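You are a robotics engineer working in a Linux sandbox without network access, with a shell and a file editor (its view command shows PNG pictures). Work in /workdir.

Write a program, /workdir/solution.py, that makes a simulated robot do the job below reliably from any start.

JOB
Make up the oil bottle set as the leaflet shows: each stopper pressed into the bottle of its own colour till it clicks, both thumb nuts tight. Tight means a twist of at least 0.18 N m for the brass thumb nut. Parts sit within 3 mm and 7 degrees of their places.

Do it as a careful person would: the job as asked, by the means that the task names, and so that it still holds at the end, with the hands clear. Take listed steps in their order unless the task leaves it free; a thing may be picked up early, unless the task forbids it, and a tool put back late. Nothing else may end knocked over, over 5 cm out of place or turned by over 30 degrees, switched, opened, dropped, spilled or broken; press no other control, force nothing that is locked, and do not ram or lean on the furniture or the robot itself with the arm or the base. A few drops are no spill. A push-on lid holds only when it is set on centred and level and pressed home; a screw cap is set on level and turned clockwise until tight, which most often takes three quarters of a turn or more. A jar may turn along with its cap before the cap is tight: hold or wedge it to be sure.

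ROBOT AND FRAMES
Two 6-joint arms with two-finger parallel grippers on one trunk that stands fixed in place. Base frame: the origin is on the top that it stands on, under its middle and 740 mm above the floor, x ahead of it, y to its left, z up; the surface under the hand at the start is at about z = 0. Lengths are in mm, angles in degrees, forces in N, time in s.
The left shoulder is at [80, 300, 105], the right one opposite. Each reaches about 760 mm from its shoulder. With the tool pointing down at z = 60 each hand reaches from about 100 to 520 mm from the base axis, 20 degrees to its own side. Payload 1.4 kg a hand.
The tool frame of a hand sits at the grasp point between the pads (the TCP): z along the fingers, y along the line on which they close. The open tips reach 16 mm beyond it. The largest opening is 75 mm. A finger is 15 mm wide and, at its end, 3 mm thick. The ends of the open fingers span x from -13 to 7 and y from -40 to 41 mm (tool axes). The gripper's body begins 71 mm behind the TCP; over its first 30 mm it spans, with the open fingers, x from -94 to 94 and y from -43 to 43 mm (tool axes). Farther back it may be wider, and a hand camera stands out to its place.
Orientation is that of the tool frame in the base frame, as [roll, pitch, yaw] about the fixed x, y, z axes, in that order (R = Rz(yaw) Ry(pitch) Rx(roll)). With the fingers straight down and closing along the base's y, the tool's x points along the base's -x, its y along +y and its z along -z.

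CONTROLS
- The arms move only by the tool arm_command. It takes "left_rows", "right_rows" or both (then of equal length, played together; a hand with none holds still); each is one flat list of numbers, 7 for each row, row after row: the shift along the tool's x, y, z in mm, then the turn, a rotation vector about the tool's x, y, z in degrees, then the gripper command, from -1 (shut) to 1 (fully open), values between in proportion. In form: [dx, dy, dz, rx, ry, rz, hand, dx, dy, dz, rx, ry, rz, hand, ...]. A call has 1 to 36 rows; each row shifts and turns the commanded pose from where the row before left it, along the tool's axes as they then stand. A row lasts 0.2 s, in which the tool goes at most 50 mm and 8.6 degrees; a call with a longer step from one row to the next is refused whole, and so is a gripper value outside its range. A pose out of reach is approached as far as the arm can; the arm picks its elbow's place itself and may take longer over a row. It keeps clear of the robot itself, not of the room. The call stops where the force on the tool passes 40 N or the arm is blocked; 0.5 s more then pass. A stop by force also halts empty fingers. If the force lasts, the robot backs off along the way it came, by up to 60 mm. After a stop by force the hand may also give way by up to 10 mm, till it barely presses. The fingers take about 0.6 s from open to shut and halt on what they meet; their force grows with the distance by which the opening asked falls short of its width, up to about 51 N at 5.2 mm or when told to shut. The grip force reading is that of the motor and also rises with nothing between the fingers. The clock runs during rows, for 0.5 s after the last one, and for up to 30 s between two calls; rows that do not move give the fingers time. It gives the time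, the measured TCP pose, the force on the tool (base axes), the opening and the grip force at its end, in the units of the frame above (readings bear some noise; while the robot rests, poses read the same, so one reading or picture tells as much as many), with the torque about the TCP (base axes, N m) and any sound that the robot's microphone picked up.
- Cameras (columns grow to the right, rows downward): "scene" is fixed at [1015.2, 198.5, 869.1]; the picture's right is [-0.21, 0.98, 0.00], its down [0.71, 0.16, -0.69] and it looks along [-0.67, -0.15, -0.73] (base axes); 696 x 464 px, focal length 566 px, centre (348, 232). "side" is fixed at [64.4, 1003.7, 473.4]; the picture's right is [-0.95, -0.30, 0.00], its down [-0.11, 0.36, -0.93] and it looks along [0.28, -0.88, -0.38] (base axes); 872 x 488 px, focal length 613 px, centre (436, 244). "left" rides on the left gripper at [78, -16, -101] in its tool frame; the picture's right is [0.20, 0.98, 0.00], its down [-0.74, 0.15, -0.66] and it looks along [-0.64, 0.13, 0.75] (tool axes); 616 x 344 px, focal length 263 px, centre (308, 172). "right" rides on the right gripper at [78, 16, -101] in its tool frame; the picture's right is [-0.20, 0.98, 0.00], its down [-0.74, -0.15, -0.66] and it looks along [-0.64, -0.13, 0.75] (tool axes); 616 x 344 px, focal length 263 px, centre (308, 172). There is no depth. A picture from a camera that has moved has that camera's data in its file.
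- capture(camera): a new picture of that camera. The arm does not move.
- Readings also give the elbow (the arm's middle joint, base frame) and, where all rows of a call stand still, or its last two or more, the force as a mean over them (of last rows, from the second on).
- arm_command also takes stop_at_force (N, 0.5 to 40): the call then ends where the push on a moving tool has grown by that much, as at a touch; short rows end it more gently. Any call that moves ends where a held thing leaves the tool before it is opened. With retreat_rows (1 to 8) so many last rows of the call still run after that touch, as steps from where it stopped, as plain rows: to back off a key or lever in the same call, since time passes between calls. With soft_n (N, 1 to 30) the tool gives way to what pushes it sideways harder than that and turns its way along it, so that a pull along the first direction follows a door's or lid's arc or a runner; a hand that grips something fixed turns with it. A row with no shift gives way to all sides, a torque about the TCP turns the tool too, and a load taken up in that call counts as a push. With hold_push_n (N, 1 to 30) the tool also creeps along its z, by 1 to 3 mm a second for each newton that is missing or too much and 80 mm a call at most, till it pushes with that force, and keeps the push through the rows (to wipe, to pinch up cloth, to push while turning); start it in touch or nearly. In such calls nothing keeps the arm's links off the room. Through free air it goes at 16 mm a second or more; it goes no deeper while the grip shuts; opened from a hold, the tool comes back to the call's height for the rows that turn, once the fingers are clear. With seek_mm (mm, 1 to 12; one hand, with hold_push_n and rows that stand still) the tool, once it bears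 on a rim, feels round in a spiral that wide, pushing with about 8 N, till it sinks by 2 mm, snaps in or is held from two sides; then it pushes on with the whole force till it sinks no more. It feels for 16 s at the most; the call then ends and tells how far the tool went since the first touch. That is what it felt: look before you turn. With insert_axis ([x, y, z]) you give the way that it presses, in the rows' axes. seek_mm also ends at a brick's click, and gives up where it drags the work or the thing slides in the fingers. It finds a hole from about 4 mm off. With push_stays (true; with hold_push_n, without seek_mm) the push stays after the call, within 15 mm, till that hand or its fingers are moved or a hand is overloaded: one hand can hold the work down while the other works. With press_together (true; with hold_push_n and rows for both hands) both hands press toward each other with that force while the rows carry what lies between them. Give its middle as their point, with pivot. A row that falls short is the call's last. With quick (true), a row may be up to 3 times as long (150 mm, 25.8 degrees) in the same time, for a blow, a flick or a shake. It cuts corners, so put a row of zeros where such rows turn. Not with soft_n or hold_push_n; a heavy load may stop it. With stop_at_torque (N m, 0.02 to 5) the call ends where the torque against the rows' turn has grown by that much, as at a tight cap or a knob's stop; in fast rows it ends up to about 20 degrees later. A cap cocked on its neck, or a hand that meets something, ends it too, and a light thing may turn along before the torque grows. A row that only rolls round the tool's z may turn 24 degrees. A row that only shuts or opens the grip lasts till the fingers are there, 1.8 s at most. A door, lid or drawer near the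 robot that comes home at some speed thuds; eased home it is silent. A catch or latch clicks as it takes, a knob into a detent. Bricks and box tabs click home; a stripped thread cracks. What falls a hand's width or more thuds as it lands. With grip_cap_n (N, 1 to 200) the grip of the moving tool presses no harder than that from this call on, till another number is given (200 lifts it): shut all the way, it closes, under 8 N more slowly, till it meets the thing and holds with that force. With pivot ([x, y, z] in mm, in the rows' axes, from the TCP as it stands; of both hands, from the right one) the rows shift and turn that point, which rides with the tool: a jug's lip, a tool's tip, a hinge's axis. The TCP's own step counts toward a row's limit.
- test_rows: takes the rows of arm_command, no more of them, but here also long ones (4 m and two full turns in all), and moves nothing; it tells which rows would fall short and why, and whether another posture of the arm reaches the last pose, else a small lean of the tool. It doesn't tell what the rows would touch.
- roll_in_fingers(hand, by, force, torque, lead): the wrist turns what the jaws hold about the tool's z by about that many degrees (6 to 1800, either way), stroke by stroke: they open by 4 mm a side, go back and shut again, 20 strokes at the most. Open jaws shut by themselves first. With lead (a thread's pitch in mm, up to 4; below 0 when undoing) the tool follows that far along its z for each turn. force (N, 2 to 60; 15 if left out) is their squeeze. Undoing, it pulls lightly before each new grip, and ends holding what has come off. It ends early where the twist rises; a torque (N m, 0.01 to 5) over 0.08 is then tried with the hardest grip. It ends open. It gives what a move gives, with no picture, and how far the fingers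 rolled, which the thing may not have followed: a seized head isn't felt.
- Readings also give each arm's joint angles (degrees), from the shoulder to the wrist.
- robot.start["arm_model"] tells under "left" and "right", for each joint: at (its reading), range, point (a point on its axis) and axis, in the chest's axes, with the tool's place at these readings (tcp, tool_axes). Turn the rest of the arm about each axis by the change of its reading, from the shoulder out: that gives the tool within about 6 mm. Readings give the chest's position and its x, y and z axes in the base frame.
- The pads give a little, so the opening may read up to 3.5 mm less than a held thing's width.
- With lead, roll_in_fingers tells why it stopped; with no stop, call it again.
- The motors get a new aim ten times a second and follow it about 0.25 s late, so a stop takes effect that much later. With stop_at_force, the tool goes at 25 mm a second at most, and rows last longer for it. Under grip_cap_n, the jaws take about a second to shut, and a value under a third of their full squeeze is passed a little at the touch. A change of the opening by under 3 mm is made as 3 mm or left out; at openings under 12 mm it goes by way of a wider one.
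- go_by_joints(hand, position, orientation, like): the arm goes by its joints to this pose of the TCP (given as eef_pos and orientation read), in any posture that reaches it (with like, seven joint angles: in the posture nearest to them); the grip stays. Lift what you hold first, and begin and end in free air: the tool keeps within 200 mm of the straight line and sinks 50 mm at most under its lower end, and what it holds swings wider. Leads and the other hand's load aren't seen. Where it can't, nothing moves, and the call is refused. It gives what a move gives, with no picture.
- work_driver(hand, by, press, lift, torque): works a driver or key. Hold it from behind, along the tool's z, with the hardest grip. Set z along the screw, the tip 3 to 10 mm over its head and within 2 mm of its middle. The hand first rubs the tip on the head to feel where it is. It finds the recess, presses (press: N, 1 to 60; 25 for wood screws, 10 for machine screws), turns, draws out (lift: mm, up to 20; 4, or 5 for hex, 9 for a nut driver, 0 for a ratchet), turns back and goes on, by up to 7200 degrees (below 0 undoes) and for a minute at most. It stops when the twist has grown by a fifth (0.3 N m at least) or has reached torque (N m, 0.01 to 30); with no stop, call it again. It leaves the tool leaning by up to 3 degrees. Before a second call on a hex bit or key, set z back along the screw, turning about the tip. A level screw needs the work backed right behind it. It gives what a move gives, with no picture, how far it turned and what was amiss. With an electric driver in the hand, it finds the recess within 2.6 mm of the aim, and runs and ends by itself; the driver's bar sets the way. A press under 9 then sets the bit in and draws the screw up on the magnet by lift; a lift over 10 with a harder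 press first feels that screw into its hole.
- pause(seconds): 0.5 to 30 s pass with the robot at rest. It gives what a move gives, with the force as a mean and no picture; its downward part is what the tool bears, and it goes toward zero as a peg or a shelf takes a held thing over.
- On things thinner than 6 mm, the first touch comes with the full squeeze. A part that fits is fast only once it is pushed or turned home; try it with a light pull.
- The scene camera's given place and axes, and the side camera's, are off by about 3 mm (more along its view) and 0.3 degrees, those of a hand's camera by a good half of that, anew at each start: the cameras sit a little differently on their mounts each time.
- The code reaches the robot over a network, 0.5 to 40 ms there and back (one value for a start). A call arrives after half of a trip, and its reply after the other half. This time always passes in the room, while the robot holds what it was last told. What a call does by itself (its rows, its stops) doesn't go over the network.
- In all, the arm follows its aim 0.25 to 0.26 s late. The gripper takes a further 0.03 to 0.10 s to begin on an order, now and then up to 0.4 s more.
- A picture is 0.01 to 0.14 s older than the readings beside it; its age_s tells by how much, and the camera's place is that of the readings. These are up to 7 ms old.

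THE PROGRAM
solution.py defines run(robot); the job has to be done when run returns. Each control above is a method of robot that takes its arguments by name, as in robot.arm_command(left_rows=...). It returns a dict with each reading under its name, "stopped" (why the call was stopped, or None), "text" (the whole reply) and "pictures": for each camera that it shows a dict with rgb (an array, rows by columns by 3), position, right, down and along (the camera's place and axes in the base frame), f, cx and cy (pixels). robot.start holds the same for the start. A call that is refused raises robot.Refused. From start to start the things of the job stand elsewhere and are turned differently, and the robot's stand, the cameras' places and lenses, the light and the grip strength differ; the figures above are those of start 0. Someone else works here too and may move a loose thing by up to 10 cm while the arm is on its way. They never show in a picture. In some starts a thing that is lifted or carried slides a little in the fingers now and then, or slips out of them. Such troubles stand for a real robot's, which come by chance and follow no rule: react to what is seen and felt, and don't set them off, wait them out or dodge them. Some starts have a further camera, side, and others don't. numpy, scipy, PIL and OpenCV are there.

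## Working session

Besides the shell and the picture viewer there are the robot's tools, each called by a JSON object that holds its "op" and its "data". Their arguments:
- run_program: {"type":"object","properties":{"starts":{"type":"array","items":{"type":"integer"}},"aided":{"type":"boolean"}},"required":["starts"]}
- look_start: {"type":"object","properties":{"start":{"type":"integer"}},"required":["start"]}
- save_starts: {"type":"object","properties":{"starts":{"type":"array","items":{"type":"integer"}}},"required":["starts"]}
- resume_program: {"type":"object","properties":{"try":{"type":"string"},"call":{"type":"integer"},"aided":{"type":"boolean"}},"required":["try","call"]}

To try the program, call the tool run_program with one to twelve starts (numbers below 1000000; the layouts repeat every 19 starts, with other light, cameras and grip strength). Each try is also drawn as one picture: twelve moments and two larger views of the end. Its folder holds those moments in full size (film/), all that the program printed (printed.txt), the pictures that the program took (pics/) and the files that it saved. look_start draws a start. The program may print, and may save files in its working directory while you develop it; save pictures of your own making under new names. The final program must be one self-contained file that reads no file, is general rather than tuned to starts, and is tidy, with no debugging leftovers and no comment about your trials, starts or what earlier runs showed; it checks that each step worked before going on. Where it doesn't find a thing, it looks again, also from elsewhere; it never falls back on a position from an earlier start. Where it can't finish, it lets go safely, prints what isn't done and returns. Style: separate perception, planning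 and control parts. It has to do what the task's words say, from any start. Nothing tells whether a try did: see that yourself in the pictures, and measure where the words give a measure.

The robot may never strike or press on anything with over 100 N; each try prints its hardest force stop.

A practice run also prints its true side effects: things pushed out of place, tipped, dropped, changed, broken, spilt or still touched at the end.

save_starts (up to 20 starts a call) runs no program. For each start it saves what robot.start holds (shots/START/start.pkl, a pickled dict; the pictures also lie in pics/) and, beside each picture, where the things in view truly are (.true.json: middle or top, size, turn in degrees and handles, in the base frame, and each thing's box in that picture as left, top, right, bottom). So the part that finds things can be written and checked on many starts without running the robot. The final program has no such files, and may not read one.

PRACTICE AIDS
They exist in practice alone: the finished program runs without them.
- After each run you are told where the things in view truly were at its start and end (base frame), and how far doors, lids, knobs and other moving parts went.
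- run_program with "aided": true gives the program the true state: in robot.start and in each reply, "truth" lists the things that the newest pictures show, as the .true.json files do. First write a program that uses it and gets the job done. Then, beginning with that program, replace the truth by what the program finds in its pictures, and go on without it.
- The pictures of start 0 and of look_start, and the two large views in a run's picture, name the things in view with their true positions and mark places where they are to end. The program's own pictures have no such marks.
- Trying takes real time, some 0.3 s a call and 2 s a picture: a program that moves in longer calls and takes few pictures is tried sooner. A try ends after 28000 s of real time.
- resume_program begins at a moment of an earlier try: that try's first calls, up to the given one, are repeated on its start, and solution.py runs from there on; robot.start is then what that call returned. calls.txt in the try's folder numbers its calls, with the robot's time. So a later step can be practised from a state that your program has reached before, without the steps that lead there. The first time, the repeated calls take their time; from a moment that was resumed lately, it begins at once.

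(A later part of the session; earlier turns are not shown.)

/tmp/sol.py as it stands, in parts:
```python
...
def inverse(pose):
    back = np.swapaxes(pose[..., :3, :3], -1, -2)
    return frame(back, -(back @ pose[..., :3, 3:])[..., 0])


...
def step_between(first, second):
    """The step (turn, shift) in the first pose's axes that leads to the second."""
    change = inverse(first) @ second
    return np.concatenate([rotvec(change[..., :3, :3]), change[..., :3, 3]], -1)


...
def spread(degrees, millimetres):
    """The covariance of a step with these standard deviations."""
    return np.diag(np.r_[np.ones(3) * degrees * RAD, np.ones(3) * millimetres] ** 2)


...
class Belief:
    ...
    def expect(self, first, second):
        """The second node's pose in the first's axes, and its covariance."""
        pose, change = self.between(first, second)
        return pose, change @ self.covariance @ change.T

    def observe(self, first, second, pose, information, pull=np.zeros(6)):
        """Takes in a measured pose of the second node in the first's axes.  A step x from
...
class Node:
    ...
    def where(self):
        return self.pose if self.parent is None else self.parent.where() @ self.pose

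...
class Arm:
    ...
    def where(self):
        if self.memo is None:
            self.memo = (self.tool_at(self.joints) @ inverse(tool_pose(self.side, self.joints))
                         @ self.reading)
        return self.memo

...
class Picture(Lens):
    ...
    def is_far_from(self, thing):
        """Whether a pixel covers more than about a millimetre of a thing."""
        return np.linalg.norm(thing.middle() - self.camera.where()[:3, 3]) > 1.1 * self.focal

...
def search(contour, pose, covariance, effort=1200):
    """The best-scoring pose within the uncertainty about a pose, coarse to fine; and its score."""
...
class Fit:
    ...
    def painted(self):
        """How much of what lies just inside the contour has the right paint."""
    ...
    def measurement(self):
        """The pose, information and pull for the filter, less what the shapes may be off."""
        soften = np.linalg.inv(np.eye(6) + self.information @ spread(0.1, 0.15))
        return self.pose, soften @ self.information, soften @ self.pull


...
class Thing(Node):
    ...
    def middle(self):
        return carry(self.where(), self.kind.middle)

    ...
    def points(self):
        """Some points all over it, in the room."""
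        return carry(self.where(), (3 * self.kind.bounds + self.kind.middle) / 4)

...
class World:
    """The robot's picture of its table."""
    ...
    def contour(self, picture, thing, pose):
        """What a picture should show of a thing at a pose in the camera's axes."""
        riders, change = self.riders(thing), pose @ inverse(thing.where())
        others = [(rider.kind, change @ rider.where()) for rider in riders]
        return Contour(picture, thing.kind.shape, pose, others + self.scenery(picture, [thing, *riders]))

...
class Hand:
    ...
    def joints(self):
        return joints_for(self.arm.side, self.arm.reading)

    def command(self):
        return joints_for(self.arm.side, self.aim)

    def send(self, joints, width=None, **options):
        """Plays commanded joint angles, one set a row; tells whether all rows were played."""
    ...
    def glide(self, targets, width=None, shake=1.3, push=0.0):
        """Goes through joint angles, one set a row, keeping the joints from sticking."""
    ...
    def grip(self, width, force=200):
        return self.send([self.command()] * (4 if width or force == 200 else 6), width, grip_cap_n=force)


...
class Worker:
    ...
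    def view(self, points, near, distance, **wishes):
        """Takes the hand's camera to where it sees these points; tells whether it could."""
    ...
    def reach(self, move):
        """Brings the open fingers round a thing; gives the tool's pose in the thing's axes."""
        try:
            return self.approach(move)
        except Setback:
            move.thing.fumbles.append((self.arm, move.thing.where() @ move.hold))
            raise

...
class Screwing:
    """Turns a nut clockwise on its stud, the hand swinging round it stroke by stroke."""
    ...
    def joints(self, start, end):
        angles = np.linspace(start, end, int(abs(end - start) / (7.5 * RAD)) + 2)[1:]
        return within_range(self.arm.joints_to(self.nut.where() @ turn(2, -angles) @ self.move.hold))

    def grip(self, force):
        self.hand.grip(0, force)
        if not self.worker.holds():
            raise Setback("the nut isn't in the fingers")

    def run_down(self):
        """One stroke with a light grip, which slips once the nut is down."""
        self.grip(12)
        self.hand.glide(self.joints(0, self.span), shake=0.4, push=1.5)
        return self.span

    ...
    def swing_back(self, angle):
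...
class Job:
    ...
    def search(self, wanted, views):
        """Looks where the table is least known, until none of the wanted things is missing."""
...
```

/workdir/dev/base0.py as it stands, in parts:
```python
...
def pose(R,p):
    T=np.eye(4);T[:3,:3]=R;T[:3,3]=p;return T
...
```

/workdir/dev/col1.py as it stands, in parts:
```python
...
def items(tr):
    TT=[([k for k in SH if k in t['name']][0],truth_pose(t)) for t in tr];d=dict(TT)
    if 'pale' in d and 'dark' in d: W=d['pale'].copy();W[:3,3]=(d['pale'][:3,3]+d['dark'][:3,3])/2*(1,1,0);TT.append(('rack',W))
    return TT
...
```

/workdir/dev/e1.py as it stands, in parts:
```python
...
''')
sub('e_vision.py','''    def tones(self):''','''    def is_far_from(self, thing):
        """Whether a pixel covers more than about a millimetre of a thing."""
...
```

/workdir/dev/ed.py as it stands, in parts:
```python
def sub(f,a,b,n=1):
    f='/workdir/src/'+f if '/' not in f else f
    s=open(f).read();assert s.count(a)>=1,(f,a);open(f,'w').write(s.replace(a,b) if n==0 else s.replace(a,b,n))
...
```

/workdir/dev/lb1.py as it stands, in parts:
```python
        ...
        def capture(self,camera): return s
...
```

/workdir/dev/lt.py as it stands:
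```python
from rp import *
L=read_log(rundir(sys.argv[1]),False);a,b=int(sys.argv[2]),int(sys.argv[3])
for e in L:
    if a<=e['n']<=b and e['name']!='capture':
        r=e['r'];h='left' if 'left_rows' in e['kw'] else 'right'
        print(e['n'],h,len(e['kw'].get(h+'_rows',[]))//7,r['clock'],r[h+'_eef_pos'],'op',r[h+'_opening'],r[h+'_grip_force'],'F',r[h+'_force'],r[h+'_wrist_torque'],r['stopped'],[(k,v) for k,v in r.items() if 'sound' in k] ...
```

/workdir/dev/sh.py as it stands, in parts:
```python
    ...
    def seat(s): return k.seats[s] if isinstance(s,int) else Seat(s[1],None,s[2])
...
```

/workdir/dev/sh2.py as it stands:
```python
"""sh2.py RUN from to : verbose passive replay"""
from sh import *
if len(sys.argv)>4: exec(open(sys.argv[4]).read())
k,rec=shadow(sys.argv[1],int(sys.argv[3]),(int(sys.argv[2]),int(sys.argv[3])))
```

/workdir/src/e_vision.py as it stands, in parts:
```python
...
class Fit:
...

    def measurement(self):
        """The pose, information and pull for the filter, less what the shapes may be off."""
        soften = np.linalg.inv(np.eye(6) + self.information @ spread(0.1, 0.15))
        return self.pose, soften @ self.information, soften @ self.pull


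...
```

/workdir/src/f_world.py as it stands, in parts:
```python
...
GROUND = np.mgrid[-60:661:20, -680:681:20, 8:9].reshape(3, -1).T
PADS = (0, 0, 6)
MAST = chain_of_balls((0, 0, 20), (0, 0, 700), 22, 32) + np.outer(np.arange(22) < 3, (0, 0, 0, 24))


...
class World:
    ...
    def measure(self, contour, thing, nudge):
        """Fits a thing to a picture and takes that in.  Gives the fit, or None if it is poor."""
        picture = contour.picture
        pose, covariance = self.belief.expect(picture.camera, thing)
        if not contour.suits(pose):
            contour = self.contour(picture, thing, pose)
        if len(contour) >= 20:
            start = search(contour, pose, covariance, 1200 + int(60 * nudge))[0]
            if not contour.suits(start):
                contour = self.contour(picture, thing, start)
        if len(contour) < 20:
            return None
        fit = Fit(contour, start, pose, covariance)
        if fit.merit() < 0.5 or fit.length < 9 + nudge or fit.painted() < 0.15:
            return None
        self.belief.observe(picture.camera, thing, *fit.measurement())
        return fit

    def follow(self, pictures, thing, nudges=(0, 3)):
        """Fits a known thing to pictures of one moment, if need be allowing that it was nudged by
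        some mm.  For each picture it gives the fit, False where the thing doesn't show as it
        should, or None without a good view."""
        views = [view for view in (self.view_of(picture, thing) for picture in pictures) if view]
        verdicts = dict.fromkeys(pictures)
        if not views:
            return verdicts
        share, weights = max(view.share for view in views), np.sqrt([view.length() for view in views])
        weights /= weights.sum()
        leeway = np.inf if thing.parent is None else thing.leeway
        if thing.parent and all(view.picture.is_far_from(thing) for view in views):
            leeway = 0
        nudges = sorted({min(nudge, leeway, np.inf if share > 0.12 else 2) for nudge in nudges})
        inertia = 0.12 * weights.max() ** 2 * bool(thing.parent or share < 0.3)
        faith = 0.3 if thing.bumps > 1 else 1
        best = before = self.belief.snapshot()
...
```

```bash
cd /workdir && cat > /tmp/t2.py <<'EOF'
_m=World.measure
def measure(s,c,t,nudge):
    n=s.pictures_taken
    if not(593<=n<=606 and t.name=='nut' and t.parent in s.arms.values()): return _m(s,c,t,nudge)
    p=c.picture;pose,cov=s.belief.expect(p.camera,t);cc=s.contour(p,t,pose)
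    st=search(cc,pose,cov,1200+int(60*nudge))[0];f=Fit(s.contour(p,t,st),st,pose,cov)
    b=t.pose.copy();r=_m(s,c,t,nudge)
    print(n,[k for k,v in s.cameras.items() if v is p.camera][0],'nudge',nudge,'len',f.length,'match %.2f sur %.1f paint %.2f'%(f.matched,f.surprise,f.painted()),bool(r),'sd',fm(np.sqrt(np.diag(cov))*DEG),'fit',fm(step_between(pose,f.pose)*DEG),'hold',fm(t.pose[:3,3]))
    return r
World.measure=measure
EOF
python dev/sh2.py 037_start35 593 606 /tmp/t2.py | cut -c1-190; python dev/lt.py 037_start35 1150 1170 | cut -c1-150
```

```text
593 left nudge 0 len 51 match 0.93 sur 2.2 paint 0.92 True sd [1.9 0.9 0.1 0.6 1.3 1.2] fit [-1.2 -0.1 -0.0 0.7 -1.4 -0.6] hold [3.0 0.2 19.5]
598 left nudge 0 len 46 match 0.89 sur 1.9 paint 0.93 True sd [0.6 0.6 0.1 0.4 0.8 0.6] fit [0.1 0.0 -0.0 0.4 -0.8 -0.7] hold [2.4 0.4 20.4]
598 scene nudge 0 len 21 match 0.58 sur 3.0 paint 0.05 False sd [0.5 0.5 0.2 0.4 0.7 0.6] fit [0.3 0.0 -0.0 -0.4 1.3 0.9] hold [2.4 0.4 20.4]
598 right nudge 0 len 68 match 0.53 sur 8.2 paint 0.34 False sd [0.5 0.5 0.2 0.5 0.8 0.6] fit [0.5 -0.0 -0.0 -0.9 1.9 1.7] hold [2.4 0.4 20.4]
598 side nudge 0 len 18 match 0.67 sur 1.6 paint 0.59 True sd [0.5 0.5 0.2 0.5 0.8 0.6] fit [0.2 0.1 -0.0 -0.3 0.8 0.8] hold [2.9 0.3 19.7]
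598 left nudge 2 len 50 match 0.86 sur 1.8 paint 0.94 True sd [2.0 0.9 0.1 0.5 1.0 1.7] fit [1.0 0.3 -0.0 0.4 -0.7 -0.7] hold [2.5 0.4 20.4]
598 scene nudge 2 len 21 match 0.65 sur 3.6 paint 0.05 False sd [0.8 0.6 0.2 0.5 0.8 0.7] fit [0.5 0.1 -0.0 -0.5 1.6 1.1] hold [2.5 0.4 20.4]
598 right nudge 2 len 71 match 0.51 sur 8.3 paint 0.33 False sd [0.8 0.6 0.2 0.5 0.9 0.7] fit [0.2 -0.0 -0.0 -1.0 2.0 1.8] hold [2.5 0.4 20.4]
598 side nudge 2 len 18 match 0.70 sur 2.3 paint 0.61 True sd [0.8 0.6 0.2 0.5 0.9 0.6] fit [0.5 0.1 -0.0 -0.4 1.1 1.0] hold [3.2 0.3 19.5]
598 left nudge 7 len 47 match 0.84 sur 1.7 paint 0.93 True sd [6.8 2.3 0.1 1.0 2.4 5.7] fit [0.7 0.4 -0.0 0.9 -2.0 -1.7] hold [1.5 0.6 21.8]
598 scene nudge 7 len 21 match 0.50 sur 5.3 paint 0.04 False sd [0.9 0.9 0.2 0.6 1.1 0.8] fit [0.9 0.1 -0.0 -0.8 2.5 1.8] hold [1.5 0.6 21.8]
598 right nudge 7 len 72 match 0.42 sur 0.7 paint 0.35 False sd [0.9 0.9 0.2 0.6 1.2 0.8] fit [0.4 0.2 0.0 -0.4 0.7 0.7] hold [1.5 0.6 21.8]
598 side nudge 7 len 18 match 0.74 sur 3.6 paint 0.60 True sd [0.9 0.9 0.2 0.6 1.1 0.8] fit [0.9 0.2 -0.0 -0.7 1.9 1.6] hold [2.8 0.4 20.0]
598 left nudge 0.7 len 48 match 0.77 sur 4.6 paint 0.94 True sd [4.9 1.4 0.2 0.5 1.6 1.0] fit [-9.6 -2.6 -0.0 1.0 -3.1 0.2] hold [2.8 0.3 20.2]
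598 scene nudge 0.7 len 22 match 0.72 sur 3.9 paint 0.07 False sd [0.8 0.6 0.2 0.5 0.9 0.7] fit [0.5 0.1 -0.0 -0.5 1.7 1.2] hold [2.8 0.3 20.2]
598 right nudge 0.7 len 73 match 0.52 sur 7.9 paint 0.34 False sd [0.8 0.6 0.2 0.5 1.0 0.7] fit [-0.1 -0.1 -0.0 -0.9 1.9 1.7] hold [2.8 0.3 20.2]
598 side nudge 0.7 len 17 match 0.79 sur 1.7 paint 0.56 True sd [0.8 0.6 0.2 0.5 0.9 0.6] fit [0.5 0.1 -0.0 -0.3 1.1 0.9] hold [3.5 0.3 19.2]
598 left nudge 0.7 len 49 match 0.88 sur 8.3 paint 0.93 True sd [4.9 1.4 0.2 0.5 1.5 1.1] fit [12.4 3.3 0.0 -0.4 2.2 -0.9] hold [2.3 0.4 20.7]
598 scene nudge 0.7 len 22 match 0.60 sur 4.1 paint 0.05 False sd [0.8 0.6 0.2 0.5 0.9 0.7] fit [0.5 0.1 -0.1 -0.5 1.7 1.2] hold [2.3 0.4 20.7]
598 right nudge 0.7 len 68 match 0.51 sur 9.3 paint 0.34 False sd [0.8 0.6 0.2 0.5 0.9 0.7] fit [0.4 -0.0 -0.1 -1.0 2.2 2.0] hold [2.3 0.4 20.7]
598 side nudge 0.7 len 18 match 0.74 sur 2.5 paint 0.60 True sd [0.8 0.6 0.2 0.5 0.9 0.6] fit [0.6 0.2 -0.0 -0.4 1.2 1.1] hold [3.0 0.3 19.7]
598 left nudge 0.7 len 54 match 0.51 sur 7.4 paint 0.89 False sd [4.9 1.4 0.3 0.6 1.6 0.9] fit [-13.2 -3.4 -0.1 0.8 -2.9 0.8] hold [8.3 0.2 17.1]
598 scene nudge 0.7 len 21 match 0.64 sur 0.8 paint 0.13 False sd [4.9 1.4 0.3 0.6 1.7 1.0] fit [3.4 0.9 -0.0 -0.2 1.1 -0.4] hold [8.3 0.2 17.1]
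598 right nudge 0.7 len 76 match 0.37 sur 1.7 paint 0.39 False sd [4.9 1.4 0.3 0.7 1.7 1.0] fit [-2.1 -0.6 0.0 -0.3 0.8 0.9] hold [8.3 0.2 17.1]
598 side nudge 0.7 len 15 match 0.67 sur 1.4 paint 0.56 True sd [4.9 1.4 0.3 0.7 1.7 1.0] fit [-5.4 -1.5 -0.0 0.3 -0.9 0.6] hold [7.1 0.2 17.4]
598 left nudge 0.7 len 50 match 0.39 sur 5.2 paint 0.76 False sd [4.9 1.4 0.3 0.5 1.5 1.2] fit [11.0 2.9 0.0 -0.7 2.5 0.7] hold [-2.7 0.2 19.6]
598 scene nudge 0.7 len 19 match 0.71 sur 0.2 paint 0.11 False sd [4.9 1.4 0.3 0.6 1.5 1.3] fit [-0.4 -0.1 -0.0 -0.0 0.3 0.3] hold [-2.7 0.2 19.6]
598 right nudge 0.7 len 56 match 0.53 sur 11.4 paint 0.38 False sd [4.9 1.4 0.3 0.6 1.6 1.3] fit [14.9 4.3 0.2 -1.6 4.7 0.8] hold [-2.7 0.2 19.6]
598 side nudge 0.7 len 16 match 0.68 sur 1.0 paint 0.49 True sd [4.9 1.4 0.3 0.6 1.5 1.3] fit [1.4 0.4 -0.0 -0.1 0.3 1.2] hold [-2.3 0.2 18.7]
598 ['left', 'scene', 'right', 'side'] nut held [0.7 -1.7 0.1] sup [0.0 0.0 0.0] [0.95, 0.96, 0.9] tilt 0/1
600 left nudge 0 len 47 match 0.86 sur 0.7 paint 0.93 True sd [0.5 0.5 0.1 0.3 0.6 0.4] fit [0.1 0.0 -0.0 0.2 -0.3 -0.3] hold [2.7 0.4 20.1]
600 right nudge 0 len 65 match 0.50 sur 11.1 paint 0.33 False sd [0.4 0.5 0.2 0.4 0.7 0.5] fit [0.3 0.1 -0.1 -0.9 1.8 1.6] hold [2.7 0.4 20.1]
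600 left nudge 2 len 48 match 0.86 sur 0.7 paint 0.93 True sd [2.0 0.8 0.1 0.4 0.9 1.7] fit [0.6 0.1 -0.0 0.2 -0.4 -0.5] hold [2.7 0.4 20.3]
600 right nudge 2 len 66 match 0.51 sur 10.8 paint 0.33 False sd [0.7 0.6 0.2 0.4 0.8 0.6] fit [0.1 0.1 -0.0 -0.9 2.0 1.7] hold [2.7 0.4 20.3]
600 left nudge 7 len 51 match 0.83 sur 0.9 paint 0.93 True sd [6.8 2.3 0.1 1.0 2.4 5.7] fit [0.3 0.1 -0.0 0.6 -1.4 -1.2] hold [1.8 0.6 21.4]
600 right nudge 7 len 70 match 0.51 sur 11.5 paint 0.34 False sd [0.9 0.9 0.2 0.6 1.1 0.8] fit [0.6 0.3 -0.0 -1.4 3.2 2.5] hold [1.8 0.6 21.4]
600 left nudge 0.7 len 50 match 0.75 sur 4.7 paint 0.93 True sd [4.9 1.4 0.2 0.5 1.5 1.0] fit [-10.2 -2.7 -0.0 0.8 -2.8 0.4] hold [2.9 0.4 20.2]
600 right nudge 0.7 len 67 match 0.49 sur 10.0 paint 0.35 False sd [0.8 0.5 0.2 0.4 0.9 0.6] fit [-0.1 0.0 -0.0 -0.9 2.1 1.7] hold [2.9 0.4 20.2]
600 left nudge 0.7 len 51 match 0.88 sur 7.1 paint 0.93 True sd [4.9 1.4 0.2 0.5 1.5 1.0] fit [12.0 3.2 0.0 -0.6 2.5 -0.6] hold [2.4 0.4 20.6]
600 right nudge 0.7 len 69 match 0.51 sur 12.2 paint 0.33 False sd [0.8 0.5 0.2 0.4 0.8 0.6] fit [0.2 0.1 -0.0 -1.0 2.3 1.9] hold [2.4 0.4 20.6]
600 left nudge 0.7 len 52 match 0.48 sur 7.1 paint 0.89 False sd [4.9 1.4 0.3 0.5 1.5 0.9] fit [-12.9 -3.4 -0.1 0.7 -2.8 0.8] hold [8.2 0.3 17.4]
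600 right nudge 0.7 len 73 match 0.39 sur 3.8 paint 0.33 False sd [4.9 1.4 0.3 0.6 1.6 1.0] fit [-5.0 -1.3 -0.0 -0.2 0.4 1.2] hold [8.2 0.3 17.4]
600 left nudge 0.7 len 49 match 0.88 sur 25.0 paint 0.93 True sd [4.9 1.4 0.3 0.4 1.4 1.1] fit [23.3 6.2 0.1 -1.4 5.6 0.2] hold [1.9 0.4 21.2]
600 right nudge 0.7 len 69 match 0.49 sur 16.9 paint 0.33 False sd [0.8 0.5 0.3 0.4 0.8 0.6] fit [0.4 0.1 -0.1 -1.1 2.7 2.3] hold [1.9 0.4 21.2]
600 ['left', 'right'] nut held [0.9 -2.3 -0.8] sup [0.0 0.0 0.0] [0.94, 0.95, 0.86] tilt 1/1
602 left nudge 0 len 50 match 0.86 sur 0.4 paint 0.93 True sd [0.4 0.5 0.1 0.3 0.5 0.4] fit [0.0 0.0 -0.0 0.1 -0.2 -0.2] hold [2.5 0.4 20.4]
602 right nudge 0 len 65 match 0.48 sur 16.0 paint 0.34 False sd [0.4 0.4 0.2 0.3 0.6 0.5] fit [0.3 0.1 -0.1 -1.0 2.0 1.7] hold [2.5 0.4 20.4]
602 left nudge 2 len 50 match 0.82 sur 0.5 paint 0.93 True sd [2.0 0.8 0.1 0.4 0.8 1.7] fit [0.6 0.2 -0.0 0.1 -0.2 -0.4] hold [2.5 0.4 20.5]
602 right nudge 2 len 68 match 0.46 sur 14.1 paint 0.35 False sd [0.7 0.6 0.2 0.4 0.8 0.6] fit [0.2 0.1 -0.0 -1.0 2.3 1.9] hold [2.5 0.4 20.5]
602 left nudge 7 len 50 match 0.87 sur 0.6 paint 0.93 True sd [6.8 2.3 0.1 1.0 2.4 5.7] fit [0.1 -0.0 -0.0 0.5 -1.2 -1.0] hold [1.8 0.5 21.5]
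602 right nudge 7 len 66 match 0.48 sur 12.4 paint 0.36 False sd [0.9 0.9 0.2 0.5 1.1 0.8] fit [0.6 0.2 -0.0 -1.5 3.3 2.5] hold [1.8 0.5 21.5]
602 left nudge 0.7 len 49 match 0.74 sur 4.6 paint 0.93 True sd [4.9 1.4 0.2 0.5 1.5 1.0] fit [-10.3 -2.7 -0.0 0.8 -2.8 0.5] hold [2.7 0.4 20.4]
602 right nudge 0.7 len 70 match 0.47 sur 12.1 paint 0.35 False sd [0.8 0.5 0.2 0.4 0.8 0.6] fit [-0.1 0.1 -0.1 -0.9 2.2 1.8] hold [2.7 0.4 20.4]
602 left nudge 0.7 len 51 match 0.87 sur 6.5 paint 0.93 True sd [4.9 1.4 0.2 0.4 1.5 1.0] fit [11.8 3.1 0.0 -0.6 2.7 -0.5] hold [2.2 0.4 20.8]
602 right nudge 0.7 len 66 match 0.47 sur 15.5 paint 0.35 False sd [0.8 0.5 0.2 0.4 0.8 0.6] fit [0.3 0.1 -0.0 -1.1 2.6 2.0] hold [2.2 0.4 20.8]
602 left nudge 0.7 len 49 match 0.69 sur 20.0 paint 0.91 True sd [4.9 1.4 0.2 0.5 1.5 0.9] fit [-21.3 -5.6 -0.1 1.3 -4.8 1.9] hold [2.9 0.4 20.3]
602 right nudge 0.7 len 68 match 0.46 sur 10.8 paint 0.35 False sd [0.8 0.5 0.3 0.4 0.8 0.6] fit [-0.1 0.1 -0.1 -0.8 2.1 1.7] hold [2.9 0.4 20.3]
602 left nudge 0.7 len 49 match 0.85 sur 24.3 paint 0.93 True sd [4.9 1.4 0.2 0.4 1.4 1.0] fit [23.2 6.2 0.1 -1.5 5.8 0.2] hold [1.7 0.4 21.4]
602 right nudge 0.7 len 69 match 0.27 sur 1.6 paint 0.30 False sd [0.8 0.5 0.3 0.4 0.8 0.6] fit [0.2 0.1 -0.0 -0.3 0.8 0.7] hold [1.7 0.4 21.4]
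602 ['left', 'right'] nut held [1.6 -3.5 -1.0] sup [0.0 0.0 0.0] [0.94, 0.97, 0.86] tilt 0/1
604 left nudge 0 len 50 match 0.87 sur 0.3 paint 0.93 True sd [0.4 0.4 0.1 0.2 0.5 0.3] fit [-0.0 0.0 -0.0 0.1 -0.2 -0.2] hold [2.3 0.5 20.6]
604 right nudge 0 len 68 match 0.35 sur 0.6 paint 0.30 False sd [0.4 0.4 0.2 0.3 0.6 0.4] fit [0.1 -0.0 -0.0 -0.2 0.4 0.3] hold [2.3 0.5 20.6]
604 left nudge 2 len 49 match 0.85 sur 0.5 paint 0.93 True sd [2.0 0.8 0.1 0.4 0.8 1.7] fit [0.5 0.1 -0.0 0.1 -0.3 -0.3] hold [2.3 0.5 20.8]
604 right nudge 2 len 73 match 0.25 sur 0.6 paint 0.30 False sd [0.8 0.6 0.2 0.4 0.7 0.5] fit [-0.4 0.1 0.0 0.1 -0.3 -0.3] hold [2.3 0.5 20.8]
604 left nudge 7 len 49 match 0.83 sur 0.8 paint 0.93 True sd [6.8 2.3 0.1 1.0 2.4 5.7] fit [-0.0 -0.0 -0.0 0.6 -1.4 -1.1] hold [1.5 0.6 21.8]
604 right nudge 7 len 72 match 0.26 sur 0.8 paint 0.31 False sd [0.9 0.9 0.2 0.5 1.1 0.8] fit [-0.3 0.6 -0.0 -0.2 0.3 0.3] hold [1.5 0.6 21.8]
604 left nudge 0.7 len 51 match 0.74 sur 4.7 paint 0.94 True sd [4.9 1.4 0.2 0.5 1.5 1.0] fit [-10.3 -2.7 -0.0 0.8 -2.8 0.6] hold [2.5 0.4 20.7]
604 right nudge 0.7 len 68 match 0.33 sur 0.7 paint 0.30 False sd [0.8 0.5 0.2 0.4 0.8 0.6] fit [0.1 -0.0 -0.0 -0.2 0.6 0.4] hold [2.5 0.4 20.7]
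604 left nudge 0.7 len 49 match 0.87 sur 6.6 paint 0.93 True sd [4.9 1.4 0.2 0.4 1.5 1.0] fit [11.8 3.2 0.0 -0.6 2.6 -0.6] hold [2.0 0.5 21.1]
604 right nudge 0.7 len 73 match 0.26 sur 0.3 paint 0.30 False sd [0.8 0.5 0.2 0.4 0.8 0.6] fit [-0.4 0.0 0.0 0.1 -0.2 -0.1] hold [2.0 0.5 21.1]
604 left nudge 0.7 len 49 match 0.69 sur 19.7 paint 0.91 True sd [4.9 1.4 0.2 0.5 1.5 0.9] fit [-21.2 -5.6 -0.1 1.3 -4.9 2.1] hold [2.6 0.5 20.6]
604 right nudge 0.7 len 67 match 0.34 sur 0.5 paint 0.30 False sd [0.8 0.4 0.3 0.4 0.8 0.6] fit [-0.0 -0.0 -0.0 -0.2 0.5 0.3] hold [2.6 0.5 20.6]
604 left nudge 0.7 len 50 match 0.87 sur 24.1 paint 0.93 True sd [4.9 1.4 0.2 0.4 1.5 1.0] fit [23.1 6.2 0.1 -1.5 5.8 0.2] hold [1.5 0.5 21.7]
604 right nudge 0.7 len 73 match 0.27 sur 0.3 paint 0.30 False sd [0.8 0.4 0.2 0.3 0.8 0.5] fit [-0.1 0.1 0.0 -0.0 0.2 0.2] hold [1.5 0.5 21.7]
604 ['left', 'right'] nut held [0.7 -3.4 -1.1] sup [0.0 0.0 0.0] [0.94, 0.97, 0.87] tilt 0/1
606 left nudge 0 len 50 match 0.84 sur 0.3 paint 0.93 True sd [0.8 0.5 0.1 0.2 0.5 0.7] fit [0.2 0.1 -0.0 0.1 -0.1 -0.2] hold [2.2 0.5 20.8]
606 right nudge 0 len 69 match 0.48 sur 20.9 paint 0.35 False sd [0.6 0.4 0.2 0.4 0.7 0.5] fit [0.1 0.1 -0.1 -1.1 2.4 2.1] hold [2.2 0.5 20.8]
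606 left nudge 2 len 50 match 0.84 sur 0.3 paint 0.93 True sd [2.1 0.8 0.1 0.4 0.8 1.8] fit [0.5 0.2 -0.0 0.1 -0.2 -0.3] hold [2.2 0.5 20.9]
606 right nudge 2 len 69 match 0.52 sur 18.1 paint 0.36 False sd [0.7 0.5 0.2 0.4 0.8 0.6] fit [0.1 0.0 -0.1 -1.2 2.7 2.2] hold [2.2 0.5 20.9]
606 left nudge 7 len 50 match 0.84 sur 0.5 paint 0.93 True sd [6.8 2.3 0.1 1.0 2.4 5.7] fit [0.1 0.2 -0.0 0.4 -1.1 -0.9] hold [1.5 0.6 21.8]
606 right nudge 7 len 72 match 0.50 sur 14.8 paint 0.37 False sd [0.9 0.9 0.2 0.6 1.1 0.8] fit [0.6 0.2 -0.1 -1.6 3.6 2.9] hold [1.5 0.6 21.8]
606 left nudge 0.7 len 51 match 0.77 sur 4.7 paint 0.93 True sd [4.9 1.4 0.2 0.5 1.5 1.1] fit [-10.5 -2.8 -0.0 0.8 -2.9 0.7] hold [2.3 0.5 20.9]
606 right nudge 0.7 len 70 match 0.49 sur 16.3 paint 0.36 False sd [0.8 0.5 0.2 0.4 0.9 0.6] fit [-0.1 0.0 -0.1 -1.1 2.8 2.2] hold [2.3 0.5 20.9]
606 left nudge 0.7 len 50 match 0.84 sur 6.2 paint 0.93 True sd [4.9 1.4 0.2 0.4 1.5 1.2] fit [11.8 3.2 0.0 -0.7 2.8 -0.6] hold [1.9 0.5 21.2]
606 right nudge 0.7 len 74 match 0.50 sur 19.7 paint 0.36 False sd [0.8 0.5 0.2 0.4 0.8 0.6] fit [0.2 0.1 -0.1 -1.2 3.0 2.4] hold [1.9 0.5 21.2]
606 left nudge 0.7 len 50 match 0.44 sur 5.3 paint 0.90 False sd [4.9 1.4 0.2 0.5 1.6 1.1] fit [-11.3 -3.0 -0.0 0.7 -2.5 1.1] hold [8.1 0.5 18.4]
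606 right nudge 0.7 len 75 match 0.44 sur 7.3 paint 0.32 False sd [4.9 1.4 0.3 0.6 1.6 1.1] fit [-7.1 -1.9 -0.1 -0.3 0.6 1.6] hold [8.1 0.5 18.4]
606 left nudge 0.7 len 48 match 0.83 sur 23.4 paint 0.93 True sd [4.9 1.4 0.2 0.4 1.5 1.1] fit [23.1 6.2 0.1 -1.6 6.0 0.2] hold [1.4 0.5 21.9]
606 right nudge 0.7 len 71 match 0.26 sur 1.3 paint 0.29 False sd [0.8 0.4 0.2 0.4 0.8 0.6] fit [-0.2 0.0 -0.0 -0.2 0.6 0.6] hold [1.4 0.5 21.9]
606 ['left', 'right'] nut held [1.1 -3.7 -1.8] sup [0.0 0.0 0.0] [0.93, 0.97, 0.84] tilt 0/1
1151 left 10 1937.1 [437.1, 358.6, 41.0] op 38.9 0.0 F [1.6, 0.1, 1.1] [0.0, 0.02, -0.05] None [] 
1153 left 10 1939.7 [434.8, 359.4, 39.1] op 38.9 0.0 F [0.7, 0.1, 0.0] [0.01, 0.01, -0.01] None [] 
1155 left 9 1942.1 [435.5, 359.4, 22.4] op 38.9 0.1 F [2.0, 0.8, 1.2] [-0.06, 0.03, 0.04] None [] 
1157 left 7 1944.1 [435.0, 358.5, 21.0] op 38.9 0.0 F [-0.2, -0.1, -0.9] [0.02, 0.0, 0.01] None [] 
1158 left 4 1945.6 [435.0, 358.9, 21.0] op 24.6 53.8 F [-0.3, 0.2, 0.6] [-0.01, 0.03, -0.02] None [] 
1159 left 10 1948.1 [434.3, 358.9, 56.8] op 24.6 54.2 F [-0.3, -0.2, -0.7] [0.03, -0.01, -0.01] None [] 
1161 left 34 1955.7 [116.6, -30.8, 271.7] op 24.6 53.8 F [0.3, -0.1, -1.0] [-0.01, 0.0, -0.01] None [] 
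1163 left 4 1957.1 [125.5, -32.4, 264.7] op 24.6 53.5 F [-0.4, 0.4, 0.6] [-0.02, -0.04, 0.04] None [] 
1164 right 17 1961.2 [112.4, -179.9, 198.1] op 75.1 0.0 F [1.5, -0.5, 0.3] [-0.05, 0.0, 0.01] None [] 
1169 left 7 1963.8 [126.1, -33.4, 244.2] op 24.6 53.6 F [0.3, -0.2, 0.4] [0.02, -0.03, -0.03] None [] 
1170 left 10 1966.3 [126.0, -34.2, 243.7] op 24.6 54.2 F [0.3, -0.5, 0.3] [0.03, 0.04, 0.02] None [] 
```

```bash
cd /workdir && cat dev/lib.py dev/ed.py && cp -r src /tmp/src_pre38 && python - <<'EOF'
import sys; sys.path.insert(0,'dev')
from ed import *
sub('e_vision','''    def measurement(self):
        """The pose, information and pull for the filter, less what the shapes may be off."""
        soften = np.linalg.inv(np.eye(6) + self.information @ spread(0.1, 0.15))
''','''    def measurement(self, scale=0.0):
        """The pose, information and pull for the filter, less what the shapes may be off, in their
        places and by so much of their size."""
        sight = np.r_[np.zeros(3), self.contour.points.mean(0) - inverse(self.pose)[:3, 3]]
        doubt = spread(0.1, 0.15) + np.outer(sight, sight) * scale ** 2
        soften = np.linalg.inv(np.eye(6) + self.information @ doubt)
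''')
sub('f_world','''        self.belief.observe(picture.camera, thing, *fit.measurement())
        return fit
''','''        held = thing.parent is not None and thing.parent is picture.camera.parent
        self.belief.observe(picture.camera, thing, *fit.measurement(P['held'] if held else P['all']))
        return fit
''')
sub('f_world','''        verdicts = dict.fromkeys(pictures)
        if not views:''','''        verdicts = dict.fromkeys(pictures)
        if P['order'] and isinstance(thing.parent, Arm):
            views.sort(key=lambda view: (view.picture.is_far_from(thing), view.picture.camera.parent is thing.parent))
        if not views:''')
sub('f_world','''PADS = (0, 0, 6)
''','''PADS = (0, 0, 6)
P = dict(held=0.0, all=0.0, order=0)
''')
EOF
(RUNS="037_start32 037_start33 037_start34 037_start35 037_start36 037_start37 036_start28 036_start29" nohup python dev/sh.py "" "order=1" "held=0.02" "held=0.02,order=1" "held=0.02,order=1,all=0.006" > /tmp/ab.txt 2>&1 &) ; sleep 5; cat /tmp/ab.txt
```

```text
import glob,os
os.environ['OPENBLAS_NUM_THREADS']='1'
for _f in sorted(glob.glob('/workdir/src/[a-z]_*.py')): exec(compile(open(_f).read(),_f,'exec'))
def sub(f,a,b,n=1):
    f='/workdir/src/'+f if '/' not in f else f
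    s=open(f).read();assert s.count(a)>=1,(f,a);open(f,'w').write(s.replace(a,b) if n==0 else s.replace(a,b,n))
def between(f,a,b,new):
    """replace from a (inclusive) up to b (exclusive; None = end)"""
    f='/workdir/src/'+f if '/' not in f else f
    s=open(f).read();i=s.index(a);j=len(s) if b is None else s.index(b,i+len(a));open(f,'w').write(s[:i]+new+s[j:])Traceback (most recent call last):
  File "<stdin>", line 3, in <module>
  File "/workdir/dev/ed.py", line 3, in sub
    s=open(f).read();assert s.count(a)>=1,(f,a);open(f,'w').write(s.replace(a,b) if n==0 else s.replace(a,b,n))
      ~~~~^^^
FileNotFoundError: [Errno 2] No such file or directory: '/workdir/src/e_vision'
```

```bash
cd /workdir && pkill -f dev/sh.py; sed -i "s#f='/workdir/src/'+f if '/' not in f else f#f='/workdir/src/'+f.replace('.py','')+'.py' if '/' not in f else f#" dev/ed.py && python - <<'EOF'
import sys; sys.path.insert(0,'dev')
from ed import *
sub('e_vision','''    def measurement(self):
        """The pose, information and pull for the filter, less what the shapes may be off."""
        soften = np.linalg.inv(np.eye(6) + self.information @ spread(0.1, 0.15))
''','''    def measurement(self, scale=0.0):
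        """The pose, information and pull for the filter, less what the shapes may be off, in their
        places and by so much of their size."""
        sight = np.r_[np.zeros(3), self.contour.points.mean(0) - inverse(self.pose)[:3, 3]]
        doubt = spread(0.1, 0.15) + np.outer(sight, sight) * scale ** 2
        soften = np.linalg.inv(np.eye(6) + self.information @ doubt)
''')
sub('f_world','''        self.belief.observe(picture.camera, thing, *fit.measurement())
        return fit
''','''        held = thing.parent is not None and thing.parent is picture.camera.parent
        self.belief.observe(picture.camera, thing, *fit.measurement(P['held'] if held else P['all']))
        return fit
''')
sub('f_world','''        verdicts = dict.fromkeys(pictures)
        if not views:''','''        verdicts = dict.fromkeys(pictures)
        if P['order'] and isinstance(thing.parent, Arm):
            views.sort(key=lambda view: (view.picture.is_far_from(thing), view.picture.camera.parent is thing.parent))
        if not views:''')
sub('f_world','''PADS = (0, 0, 6)
''','''PADS = (0, 0, 6)
P = dict(held=0.0, all=0.0, order=0)
''')
EOF
(RUNS="037_start32 037_start33 037_start34 037_start35 037_start36 037_start37 036_start28 036_start29" nohup python dev/sh.py "" "order=1" "held=0.02" "held=0.02,order=1" "held=0.02,order=1,all=0.006" > /tmp/ab.txt 2>&1 &) ; sleep 5; cat /tmp/ab.txt; grep -h twist runs/037_start35/say.txt | cut -c1-90 | awk '{printf "%s:%s ", $5,$7} END {print ""}'; grep -n "stroke\|twist" runs/037_start35/say.txt | tail -50 | cut -c1-110 | awk 'NR%3==0'
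```

```text
3:-0.07 6:0.14 8:0.18 9:0.20 11:0.24 12:0.30 13:0.27 14:0.31 15:0.28 3:0.38 3:0.41 
315:2495 #1396 p689   stroke 2.8 [-81.9 -0.1 200.5] [0.8 -1.1 185.0]
318:2541 #1415 p692   stroke 3.6 [-81.9 -0.1 199.7] [0.7 -1.1 185.0]
321:2586 #1433 p695   stroke 4.4 [-81.9 -0.1 198.8] [0.7 -1.0 185.0]
324:2637 #1451 p698   stroke 5.3 [-81.9 -0.1 198.0] [0.6 -1.0 185.0]
327:2684 #1469 p701   stroke 6.1 [-81.9 -0.1 197.3] [0.6 -0.9 185.0]
330:2732 #1487 p704   stroke 6.9 [-81.9 -0.1 197.2] [0.6 -0.9 185.0]
333:2742 #1491 p704    twist 8 T 0.18 [1.2 0.0 2.4] 23.2
336:2749 #1494 p704    twist 12 T 0.30 [0.7 0.6 1.0] 23.2
339:2757 #1497 p704    twist 15 T 0.28 [0.6 -0.3 1.9] 23.2
352:2895 #1578 p732   stroke 1.0 [81.9 0.2 202.2] [0.7 -1.0 185.0]
355:2937 #1596 p735   stroke 2.0 [81.9 0.1 201.2] [0.7 -0.9 185.0]
358:2984 #1614 p738   stroke 3.0 [81.9 0.1 200.3] [0.7 -0.9 185.0]
361:3032 #1633 p741   stroke 4.0 [81.9 0.1 199.3] [0.7 -0.9 185.0]
364:3081 #1652 p744   stroke 5.0 [81.9 0.1 198.3] [0.6 -0.8 185.0]
367:3131 #1670 p747   stroke 6.0 [81.9 0.2 197.3] [0.6 -0.8 185.0]
370:3186 #1688 p750   stroke 7.0 [81.9 0.2 197.1] [0.6 -0.8 185.0]
```

```bash
cd /workdir && for d in runs/03[3-7]*; do [ -f $d/say.txt ] && grep -q twist $d/say.txt && { echo -n "${d:5}: "; grep -h "twist\|== fasten nut" $d/say.txt | awk '{if ($4=="==") printf " | "; else printf "%s:%s ", $5,$7} END {print ""}'; }; done | cut -c1-420
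```

```text
033_start22:  | 0:0.08 0:0.19 0:0.16 0:0.13 0:0.18 1:0.17 1:0.14 1:0.20 1:0.15 1:0.12 1:0.15 1:0.18 1:0.13 1:0.14 1:0.17 1:0.12 1:0.18 1:0.12 1:0.21 1:0.19 1:0.17 1:0.16 1:0.14 1:0.15 2:0.12 2:0.17 2:0.14 2:0.14 2:0.12 2:0.16 3:0.24 3:0.19 3:0.16 3:0.19 3:0.16 3:0.15 3:0.13 4:0.20 4:0.18 4:0.15 4:0.11 4:0.14 4:0.22 4:0.11 4:0.17 4:0.17 4:0.16 5:0.20 5:0.14 5:0.15 6:0.20 6:0.21 7:0.24 7:0.30 7:0.21 8:0.10 8:0.19 8:0.2
034_start19:  | 3:0.29 4:0.08 6:0.10 8:0.18 10:0.07 12:0.19 14:0.19 15:0.18 17:0.26 18:0.22 19:0.23 21:0.29 22:0.29 23:0.31 24:0.30 
034_start20:  | 3:0.13 5:0.12 7:0.16 8:0.14 10:0.12 12:0.19 14:0.18 15:0.20 17:0.19 19:0.20 20:0.24 21:0.22 23:0.22 24:0.28 25:0.26 27:0.28 28:0.32 28:0.28  | 3:0.09 5:0.11 7:0.11 9:0.11 11:-0.04 14:0.03 16:0.01 19:0.02 22:0.04 24:0.13 26:0.19 28:0.22 29:0.23 30:0.28 31:0.29 32:0.25 34:0.29 35:0.27 36:0.30 
035_start21:  | 3:0.09 5:0.21 6:0.34 7:0.20 9:0.29 10:0.31 11:0.24 12:0.25 13:0.28 14:0.28 15:0.19 17:0.33 18:0.27 19:0.29 20:0.26 21:0.36  | 3:0.00 5:0.01 8:-0.07 11:0.18 13:0.22 14:0.25 15:0.31 16:0.29 17:0.27 18:0.35 
035_start25:  | 3:-0.01 5:-0.06 8:0.11 10:0.07 13:0.17 14:0.10 17:0.10 19:0.15 20:0.21 22:0.13 24:0.18 26:0.19 27:0.20 29:0.24 30:0.19 32:0.29 33:0.30 34:0.24 35:0.24 36:0.30 37:0.28 38:0.30 39:0.32  | 3:0.22 4:0.30 5:0.18 7:0.25 8:0.12 10:0.13 12:0.12 14:0.07 16:0.04 19:0.00 21:-0.05 24:0.00 27:0.28 28:0.31 29:0.22 30:0.33 31:0.37 
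035_start26:  | 3:0.07 5:-0.03 8:-0.01 11:0.01 13:0.06 16:0.16 17:0.17 19:0.19 21:0.23 22:0.21 23:0.25 25:0.26 26:0.27 27:0.30 28:0.28 29:0.27 30:0.33  | 3:0.14 5:0.14 6:0.23 8:0.29 9:0.19 10:0.20 12:0.26 13:0.21 15:0.18 16:0.19 18:0.25 19:0.28 20:0.25 21:0.36 22:0.31 
036_start28:  | 3:0.13 5:0.16 6:0.16 8:0.19 10:0.19 11:0.27 12:0.23 14:0.25 15:0.33 16:0.27 17:0.21 18:0.35  | 3:0.14 5:0.11 7:0.18 8:0.20 10:0.17 12:0.19 13:0.20 15:0.27 16:0.30 17:0.27 18:0.26 19:0.28 20:0.35 
036_start29:  | 3:0.17 4:0.16 6:0.18 8:0.12 10:0.21 11:0.08 13:0.01 16:0.04 19:0.09 21:0.16 23:0.16 24:0.26 25:0.36 26:0.39 
036_start30:  | 3:-0.04 6:-0.02 8:0.22 10:0.15 12:0.00 14:0.07 17:0.23 18:0.25 19:0.21 21:0.21 22:0.27 23:0.22 25:0.25 26:0.22 27:0.22 29:0.24 30:0.35 31:0.33  | 3:0.01 5:0.00 8:-0.03 11:-0.02 14:-0.03 16:0.19 18:0.14 20:0.08 22:0.14 24:0.17 26:0.16 28:0.18 29:0.25 30:0.23 32:0.24 33:0.19 35:0.29 36:0.32 37:0.30 38:0.31 
037_start32:  | 3:0.09 5:0.18 6:0.13 8:0.13 10:0.18 12:0.18 14:0.20 15:0.19 17:0.17 19:0.12 21:0.23 22:0.18 24:0.14 25:0.05 28:0.14 30:0.04 32:-0.02 35:-0.02 38:-0.10 41:0.14 43:0.18 44:0.24 46:0.21 47:0.25 48:0.25 50:0.31 50:0.21 52:0.29 53:0.33 54:0.25 55:0.32  | 3:0.12 5:0.13 7:0.11 9:0.17 10:0.21 12:0.17 14:0.21 15:0.19 17:0.21 18:0.19 20:0.28 21:0.23 22:0.24 23:0.25 25:0.23 26:0.23 27:0.19 29:0.26 30:0.25 31:0.2
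037_start33:  | 3:0.14 5:0.18 6:0.19 8:0.20 9:0.16 11:0.22 13:0.10 15:0.13 17:0.06 19:0.08 21:0.10 23:0.02 26:0.04 28:0.01 31:0.14 33:0.25 34:0.18 36:0.24 37:0.22 38:0.18 40:0.20 42:0.27 43:0.30 44:0.28 45:0.27 46:0.32  | 3:0.24 4:0.20 6:0.11 8:0.09 10:0.09 12:0.03 14:-0.01 17:0.00 20:0.21 21:0.26 23:0.33 23:0.25 25:0.36 
037_start34:  | 3:0.12 5:0.23 6:0.26 7:0.18 9:0.17 11:0.23 12:0.11 14:0.15 16:0.08 18:0.10 20:0.07 22:0.06 25:0.02 27:-0.01 30:0.29 31:0.21 33:0.25 34:0.23 35:0.34 36:0.32 37:0.46  | 3:0.39 3:0.41 
037_start35:  | 3:-0.07 6:0.14 8:0.18 9:0.20 11:0.24 12:0.30 13:0.27 14:0.31 15:0.28  | 3:0.38 3:0.41 
037_start36:  | 3:0.32 4:0.27 5:0.28 6:0.26 7:0.31  | 3:0.10 5:0.25 6:0.17 8:0.09 10:0.06 12:0.06 15:0.03 17:0.01 20:0.05 22:0.01 25:0.14 27:0.35 27:0.21 29:0.23 30:0.33 31:0.23 32:0.47 
037_start37:  | 3:0.27 4:0.11 6:0.28 7:0.06 9:0.21 11:0.17 12:0.03 15:0.02 18:-0.02 20:0.03 23:0.19 24:0.13 26:0.28 27:0.33 28:0.33  | 3:0.10 5:0.21 6:0.20 8:0.21 9:0.24 11:0.26 12:0.20 13:0.24 15:0.13 17:0.23 18:0.20 19:0.17 21:0.18 23:0.17 25:0.12 27:0.08 29:0.13 31:0.10 33:0.07 35:-0.02 38:0.08 40:0.16 42:0.27 43:0.27 44:0.24 45:0.26 47:0.29 48:0.35 
```

```bash
cd /workdir && cat > dev/exp.py <<'EOF'
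STEPS=[2,3,4,5,14,15,16]
def nut_truth(s):
    S['r'].capture(camera=s.arm.name);tr_=S['r'].truth or []
    n=[t for t in tr_ if 'nut' in t['name']];c=[t for t in tr_ if 'caddy' in t['name']]
    n=min(n,key=lambda t:np.linalg.norm(t['centre']-s.nut.middle())) if n else None
    return (n['yaw'],n['centre'][2]) if n else None,c[0]['yaw'] if c else None
def tighten(s):
    s.grip(200);angle=0;h=s.hand;last=s.seat is S['job'].seats[16];T=[0,0,0]
    while angle<s.span-3*RAD:
        angle+=(2.5 if T[2]<.12 else 1.5 if T[2]<.45 else 2.5)*RAD;j=s.joints(angle,angle);goal=h.led(j[0],1.5);way=np.where(goal>h.command(),1,-1)
        h.sounds=[];h.glide(j,shake=.4,push=1.5);T=[s.arm.torque[2]]
        for top in (1.2,2.2):
            h.send([goal+way*STICKING*z for z in FADING if abs(z)<=top]+[goal]*2);T.append(s.arm.torque[2])
        say('   twist %.1f'%(angle/RAD),'T %.2f %.2f %.2f'%tuple(T),nut_truth(s),s.arm.force,h.sounds)
        if 'crack' in h.sounds or T[2]>(1.3 if last else .6): return None
    return angle
def carry_out(s):
    s.worker.reach(s.move)
    while s.seat.turned<6.3: s.swing_back(s.run_down())
    for _ in range(4):
        a=tighten(s)
        if a is None: break
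        s.swing_back(a)
    return True
Screwing.carry_out=carry_out
Job.review=lambda job:None
EOF
cat /tmp/ab.txt
```

```text
(no output)
```

{"op": "run_program", "data": {"starts": [33,34], "aided": true}}

```text
start 33: the program ran to its end; ended at 1711 s after 911 calls; force stops 0; side effects: none; picture: runs/038_start33/film.png
truly, at the start (base frame, mm): oak caddy middle [311.0, -96.0, 105.0], turned -87.0 degrees; pale divider middle [243.0, 133.0, 34.0], turned -101.0 degrees; dark divider middle [290.0, 123.0, 34.0], turned -101.0 degrees; oak handle middle [423.0, 165.0, 29.0], turned -90.0 degrees; green oil bottle middle [128.0, -110.0, 64.0], turned 73.0 degrees; cork drip collar middle [315.0, -282.0, 6.0], turned -142.0 degrees; black oil bottle middle [224.0, -281.0, 64.0], turned -5.0 degrees; cork drip collar middle [399.0, -249.0, 6.0], turned -78.0 degrees; white oil bottle middle [282.0, -397.0, 64.0], turned -168.0 degrees; blue oil bottle middle [430.0, -351.0, 64.0], turned 68.0 degrees; cork drip collar middle [194.0, -578.0, 6.0], turned -62.0 degrees; brass thumb nut middle [194.0, -101.0, 8.0], turned 1.0 degrees; brass thumb nut middle [444.0, -75.0, 8.0], turned 38.0 degrees; green stopper middle [493.0, 13.0, 14.0], turned -30.0 degrees; black stopper middle [153.0, 267.0, 14.0], turned -24.0 degrees; white stopper middle [302.0, 338.0, 14.0], turned 33.0 degrees
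truly, at the end (base frame, mm): oak caddy middle [359.0, -127.0, 105.0], turned -144.0 degrees; pale divider middle [243.0, 133.0, 34.0], turned -101.0 degrees; dark divider middle [290.0, 123.0, 34.0], turned -101.0 degrees; oak handle middle [360.0, -128.0, 191.0], turned -144.0 degrees; green oil bottle middle [399.0, -135.0, 74.0], turned 34.0 degrees; cork drip collar middle [315.0, -282.0, 6.0], turned -142.0 degrees; black oil bottle middle [353.0, -168.0, 74.0], turned -55.0 degrees; cork drip collar middle [399.0, -249.0, 6.0], turned -78.0 degrees; white oil bottle middle [366.0, -85.0, 74.0], turned -143.0 degrees; cork drip collar middle [145.0, -222.0, 6.0], turned 146.0 degrees; blue oil bottle middle [318.0, -121.0, 74.0], turned -55.0 degrees; cork drip collar middle [194.0, -578.0, 6.0], turned -62.0 degrees; brass thumb nut middle [426.0, -79.0, 205.0], turned 156.0 degrees; brass thumb nut middle [451.0, -72.0, 8.0], turned 55.0 degrees; green stopper middle [493.0, 13.0, 14.0], turned -30.0 degrees; black stopper middle [153.0, 267.0, 14.0], turned -24.0 degrees
Setback: the nut isn't in the fingers
Setback: the left hand is too far from its work
Setback: the nut isn't where it was
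Setback: no way found to take the next part to its place
Setback: no way found to take the next part to its place
Setback: no way found to take the next part to its place
Setback: no way found to take the next part to its place
Not done: the nut isn't in place.
Not done: the nut isn't in place.

start 34: the program ran to its end; ended at 4584 s after 2662 calls; force stops 0; side effects: none; picture: runs/038_start34/film.png
truly, at the start (base frame, mm): oak caddy middle [266.0, -168.0, 105.0], turned -143.0 degrees; pale divider middle [227.0, 64.0, 34.0], turned -70.0 degrees; dark divider middle [273.0, 80.0, 34.0], turned -70.0 degrees; oak handle middle [495.0, 80.0, 29.0], turned -90.0 degrees; green oil bottle middle [303.0, -521.0, 64.0], turned -2.0 degrees; cork drip collar middle [341.0, -358.0, 6.0], turned 67.0 degrees; black oil bottle middle [455.0, -176.0, 64.0], turned -119.0 degrees; cork drip collar middle [324.0, -642.0, 6.0], turned 12.0 degrees; white oil bottle middle [388.0, -454.0, 64.0], turned 62.0 degrees; cork drip collar middle [245.0, -597.0, 6.0], turned -44.0 degrees; blue oil bottle middle [466.0, -358.0, 64.0], turned -149.0 degrees; cork drip collar middle [245.0, -443.0, 6.0], turned -105.0 degrees; brass thumb nut middle [618.0, -87.0, 8.0], turned -98.0 degrees; brass thumb nut middle [495.0, 215.0, 8.0], turned -140.0 degrees; green stopper middle [108.0, 152.0, 13.0], turned 175.0 degrees; black stopper middle [287.0, 245.0, 14.0], turned -35.0 degrees
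truly, at the end (base frame, mm): oak caddy middle [172.0, -8.0, 105.0], turned 50.0 degrees; pale divider middle [303.0, 126.0, 34.0], turned -43.0 degrees; dark divider middle [338.0, 163.0, 34.0], turned -43.0 degrees; oak handle middle [172.0, -9.0, 191.0], turned -130.0 degrees; green oil bottle middle [132.0, -12.0, 74.0], turned -41.0 degrees; cork drip collar middle [341.0, -358.0, 6.0], turned 67.0 degrees; black oil bottle middle [170.0, 31.0, 74.0], turned 139.0 degrees; cork drip collar middle [324.0, -642.0, 6.0], turned 12.0 degrees; white oil bottle middle [175.0, -50.0, 74.0], turned 50.0 degrees; cork drip collar middle [245.0, -597.0, 6.0], turned -44.0 degrees; blue oil bottle middle [213.0, -7.0, 74.0], turned 140.0 degrees; cork drip collar middle [245.0, -443.0, 6.0], turned -105.0 degrees; brass thumb nut middle [119.0, -71.0, 205.0], turned 1.0 degrees; brass thumb nut middle [225.0, 55.0, 205.0], turned 32.0 degrees; green stopper middle [108.0, 152.0, 13.0], turned 175.0 degrees; black stopper middle [287.0, 245.0, 14.0], turned -35.0 degrees
Setback: the nut isn't where it was
Setback: the left arm was stopped in row 4 (left hand): the held thing left the tool; the commanded pose is now the measured one
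Setback: the nut isn't where it was
Setback: the nut isn't where it was
Setback: the nut isn't where it was
Setback: the nut isn't where it was
Setback: the nut isn't where it was
Setback: the nut isn't where it was
Setback: the caddy or the nut can't be found
Setback: the nut isn't where it was
Not done: the nut isn't in place.
```

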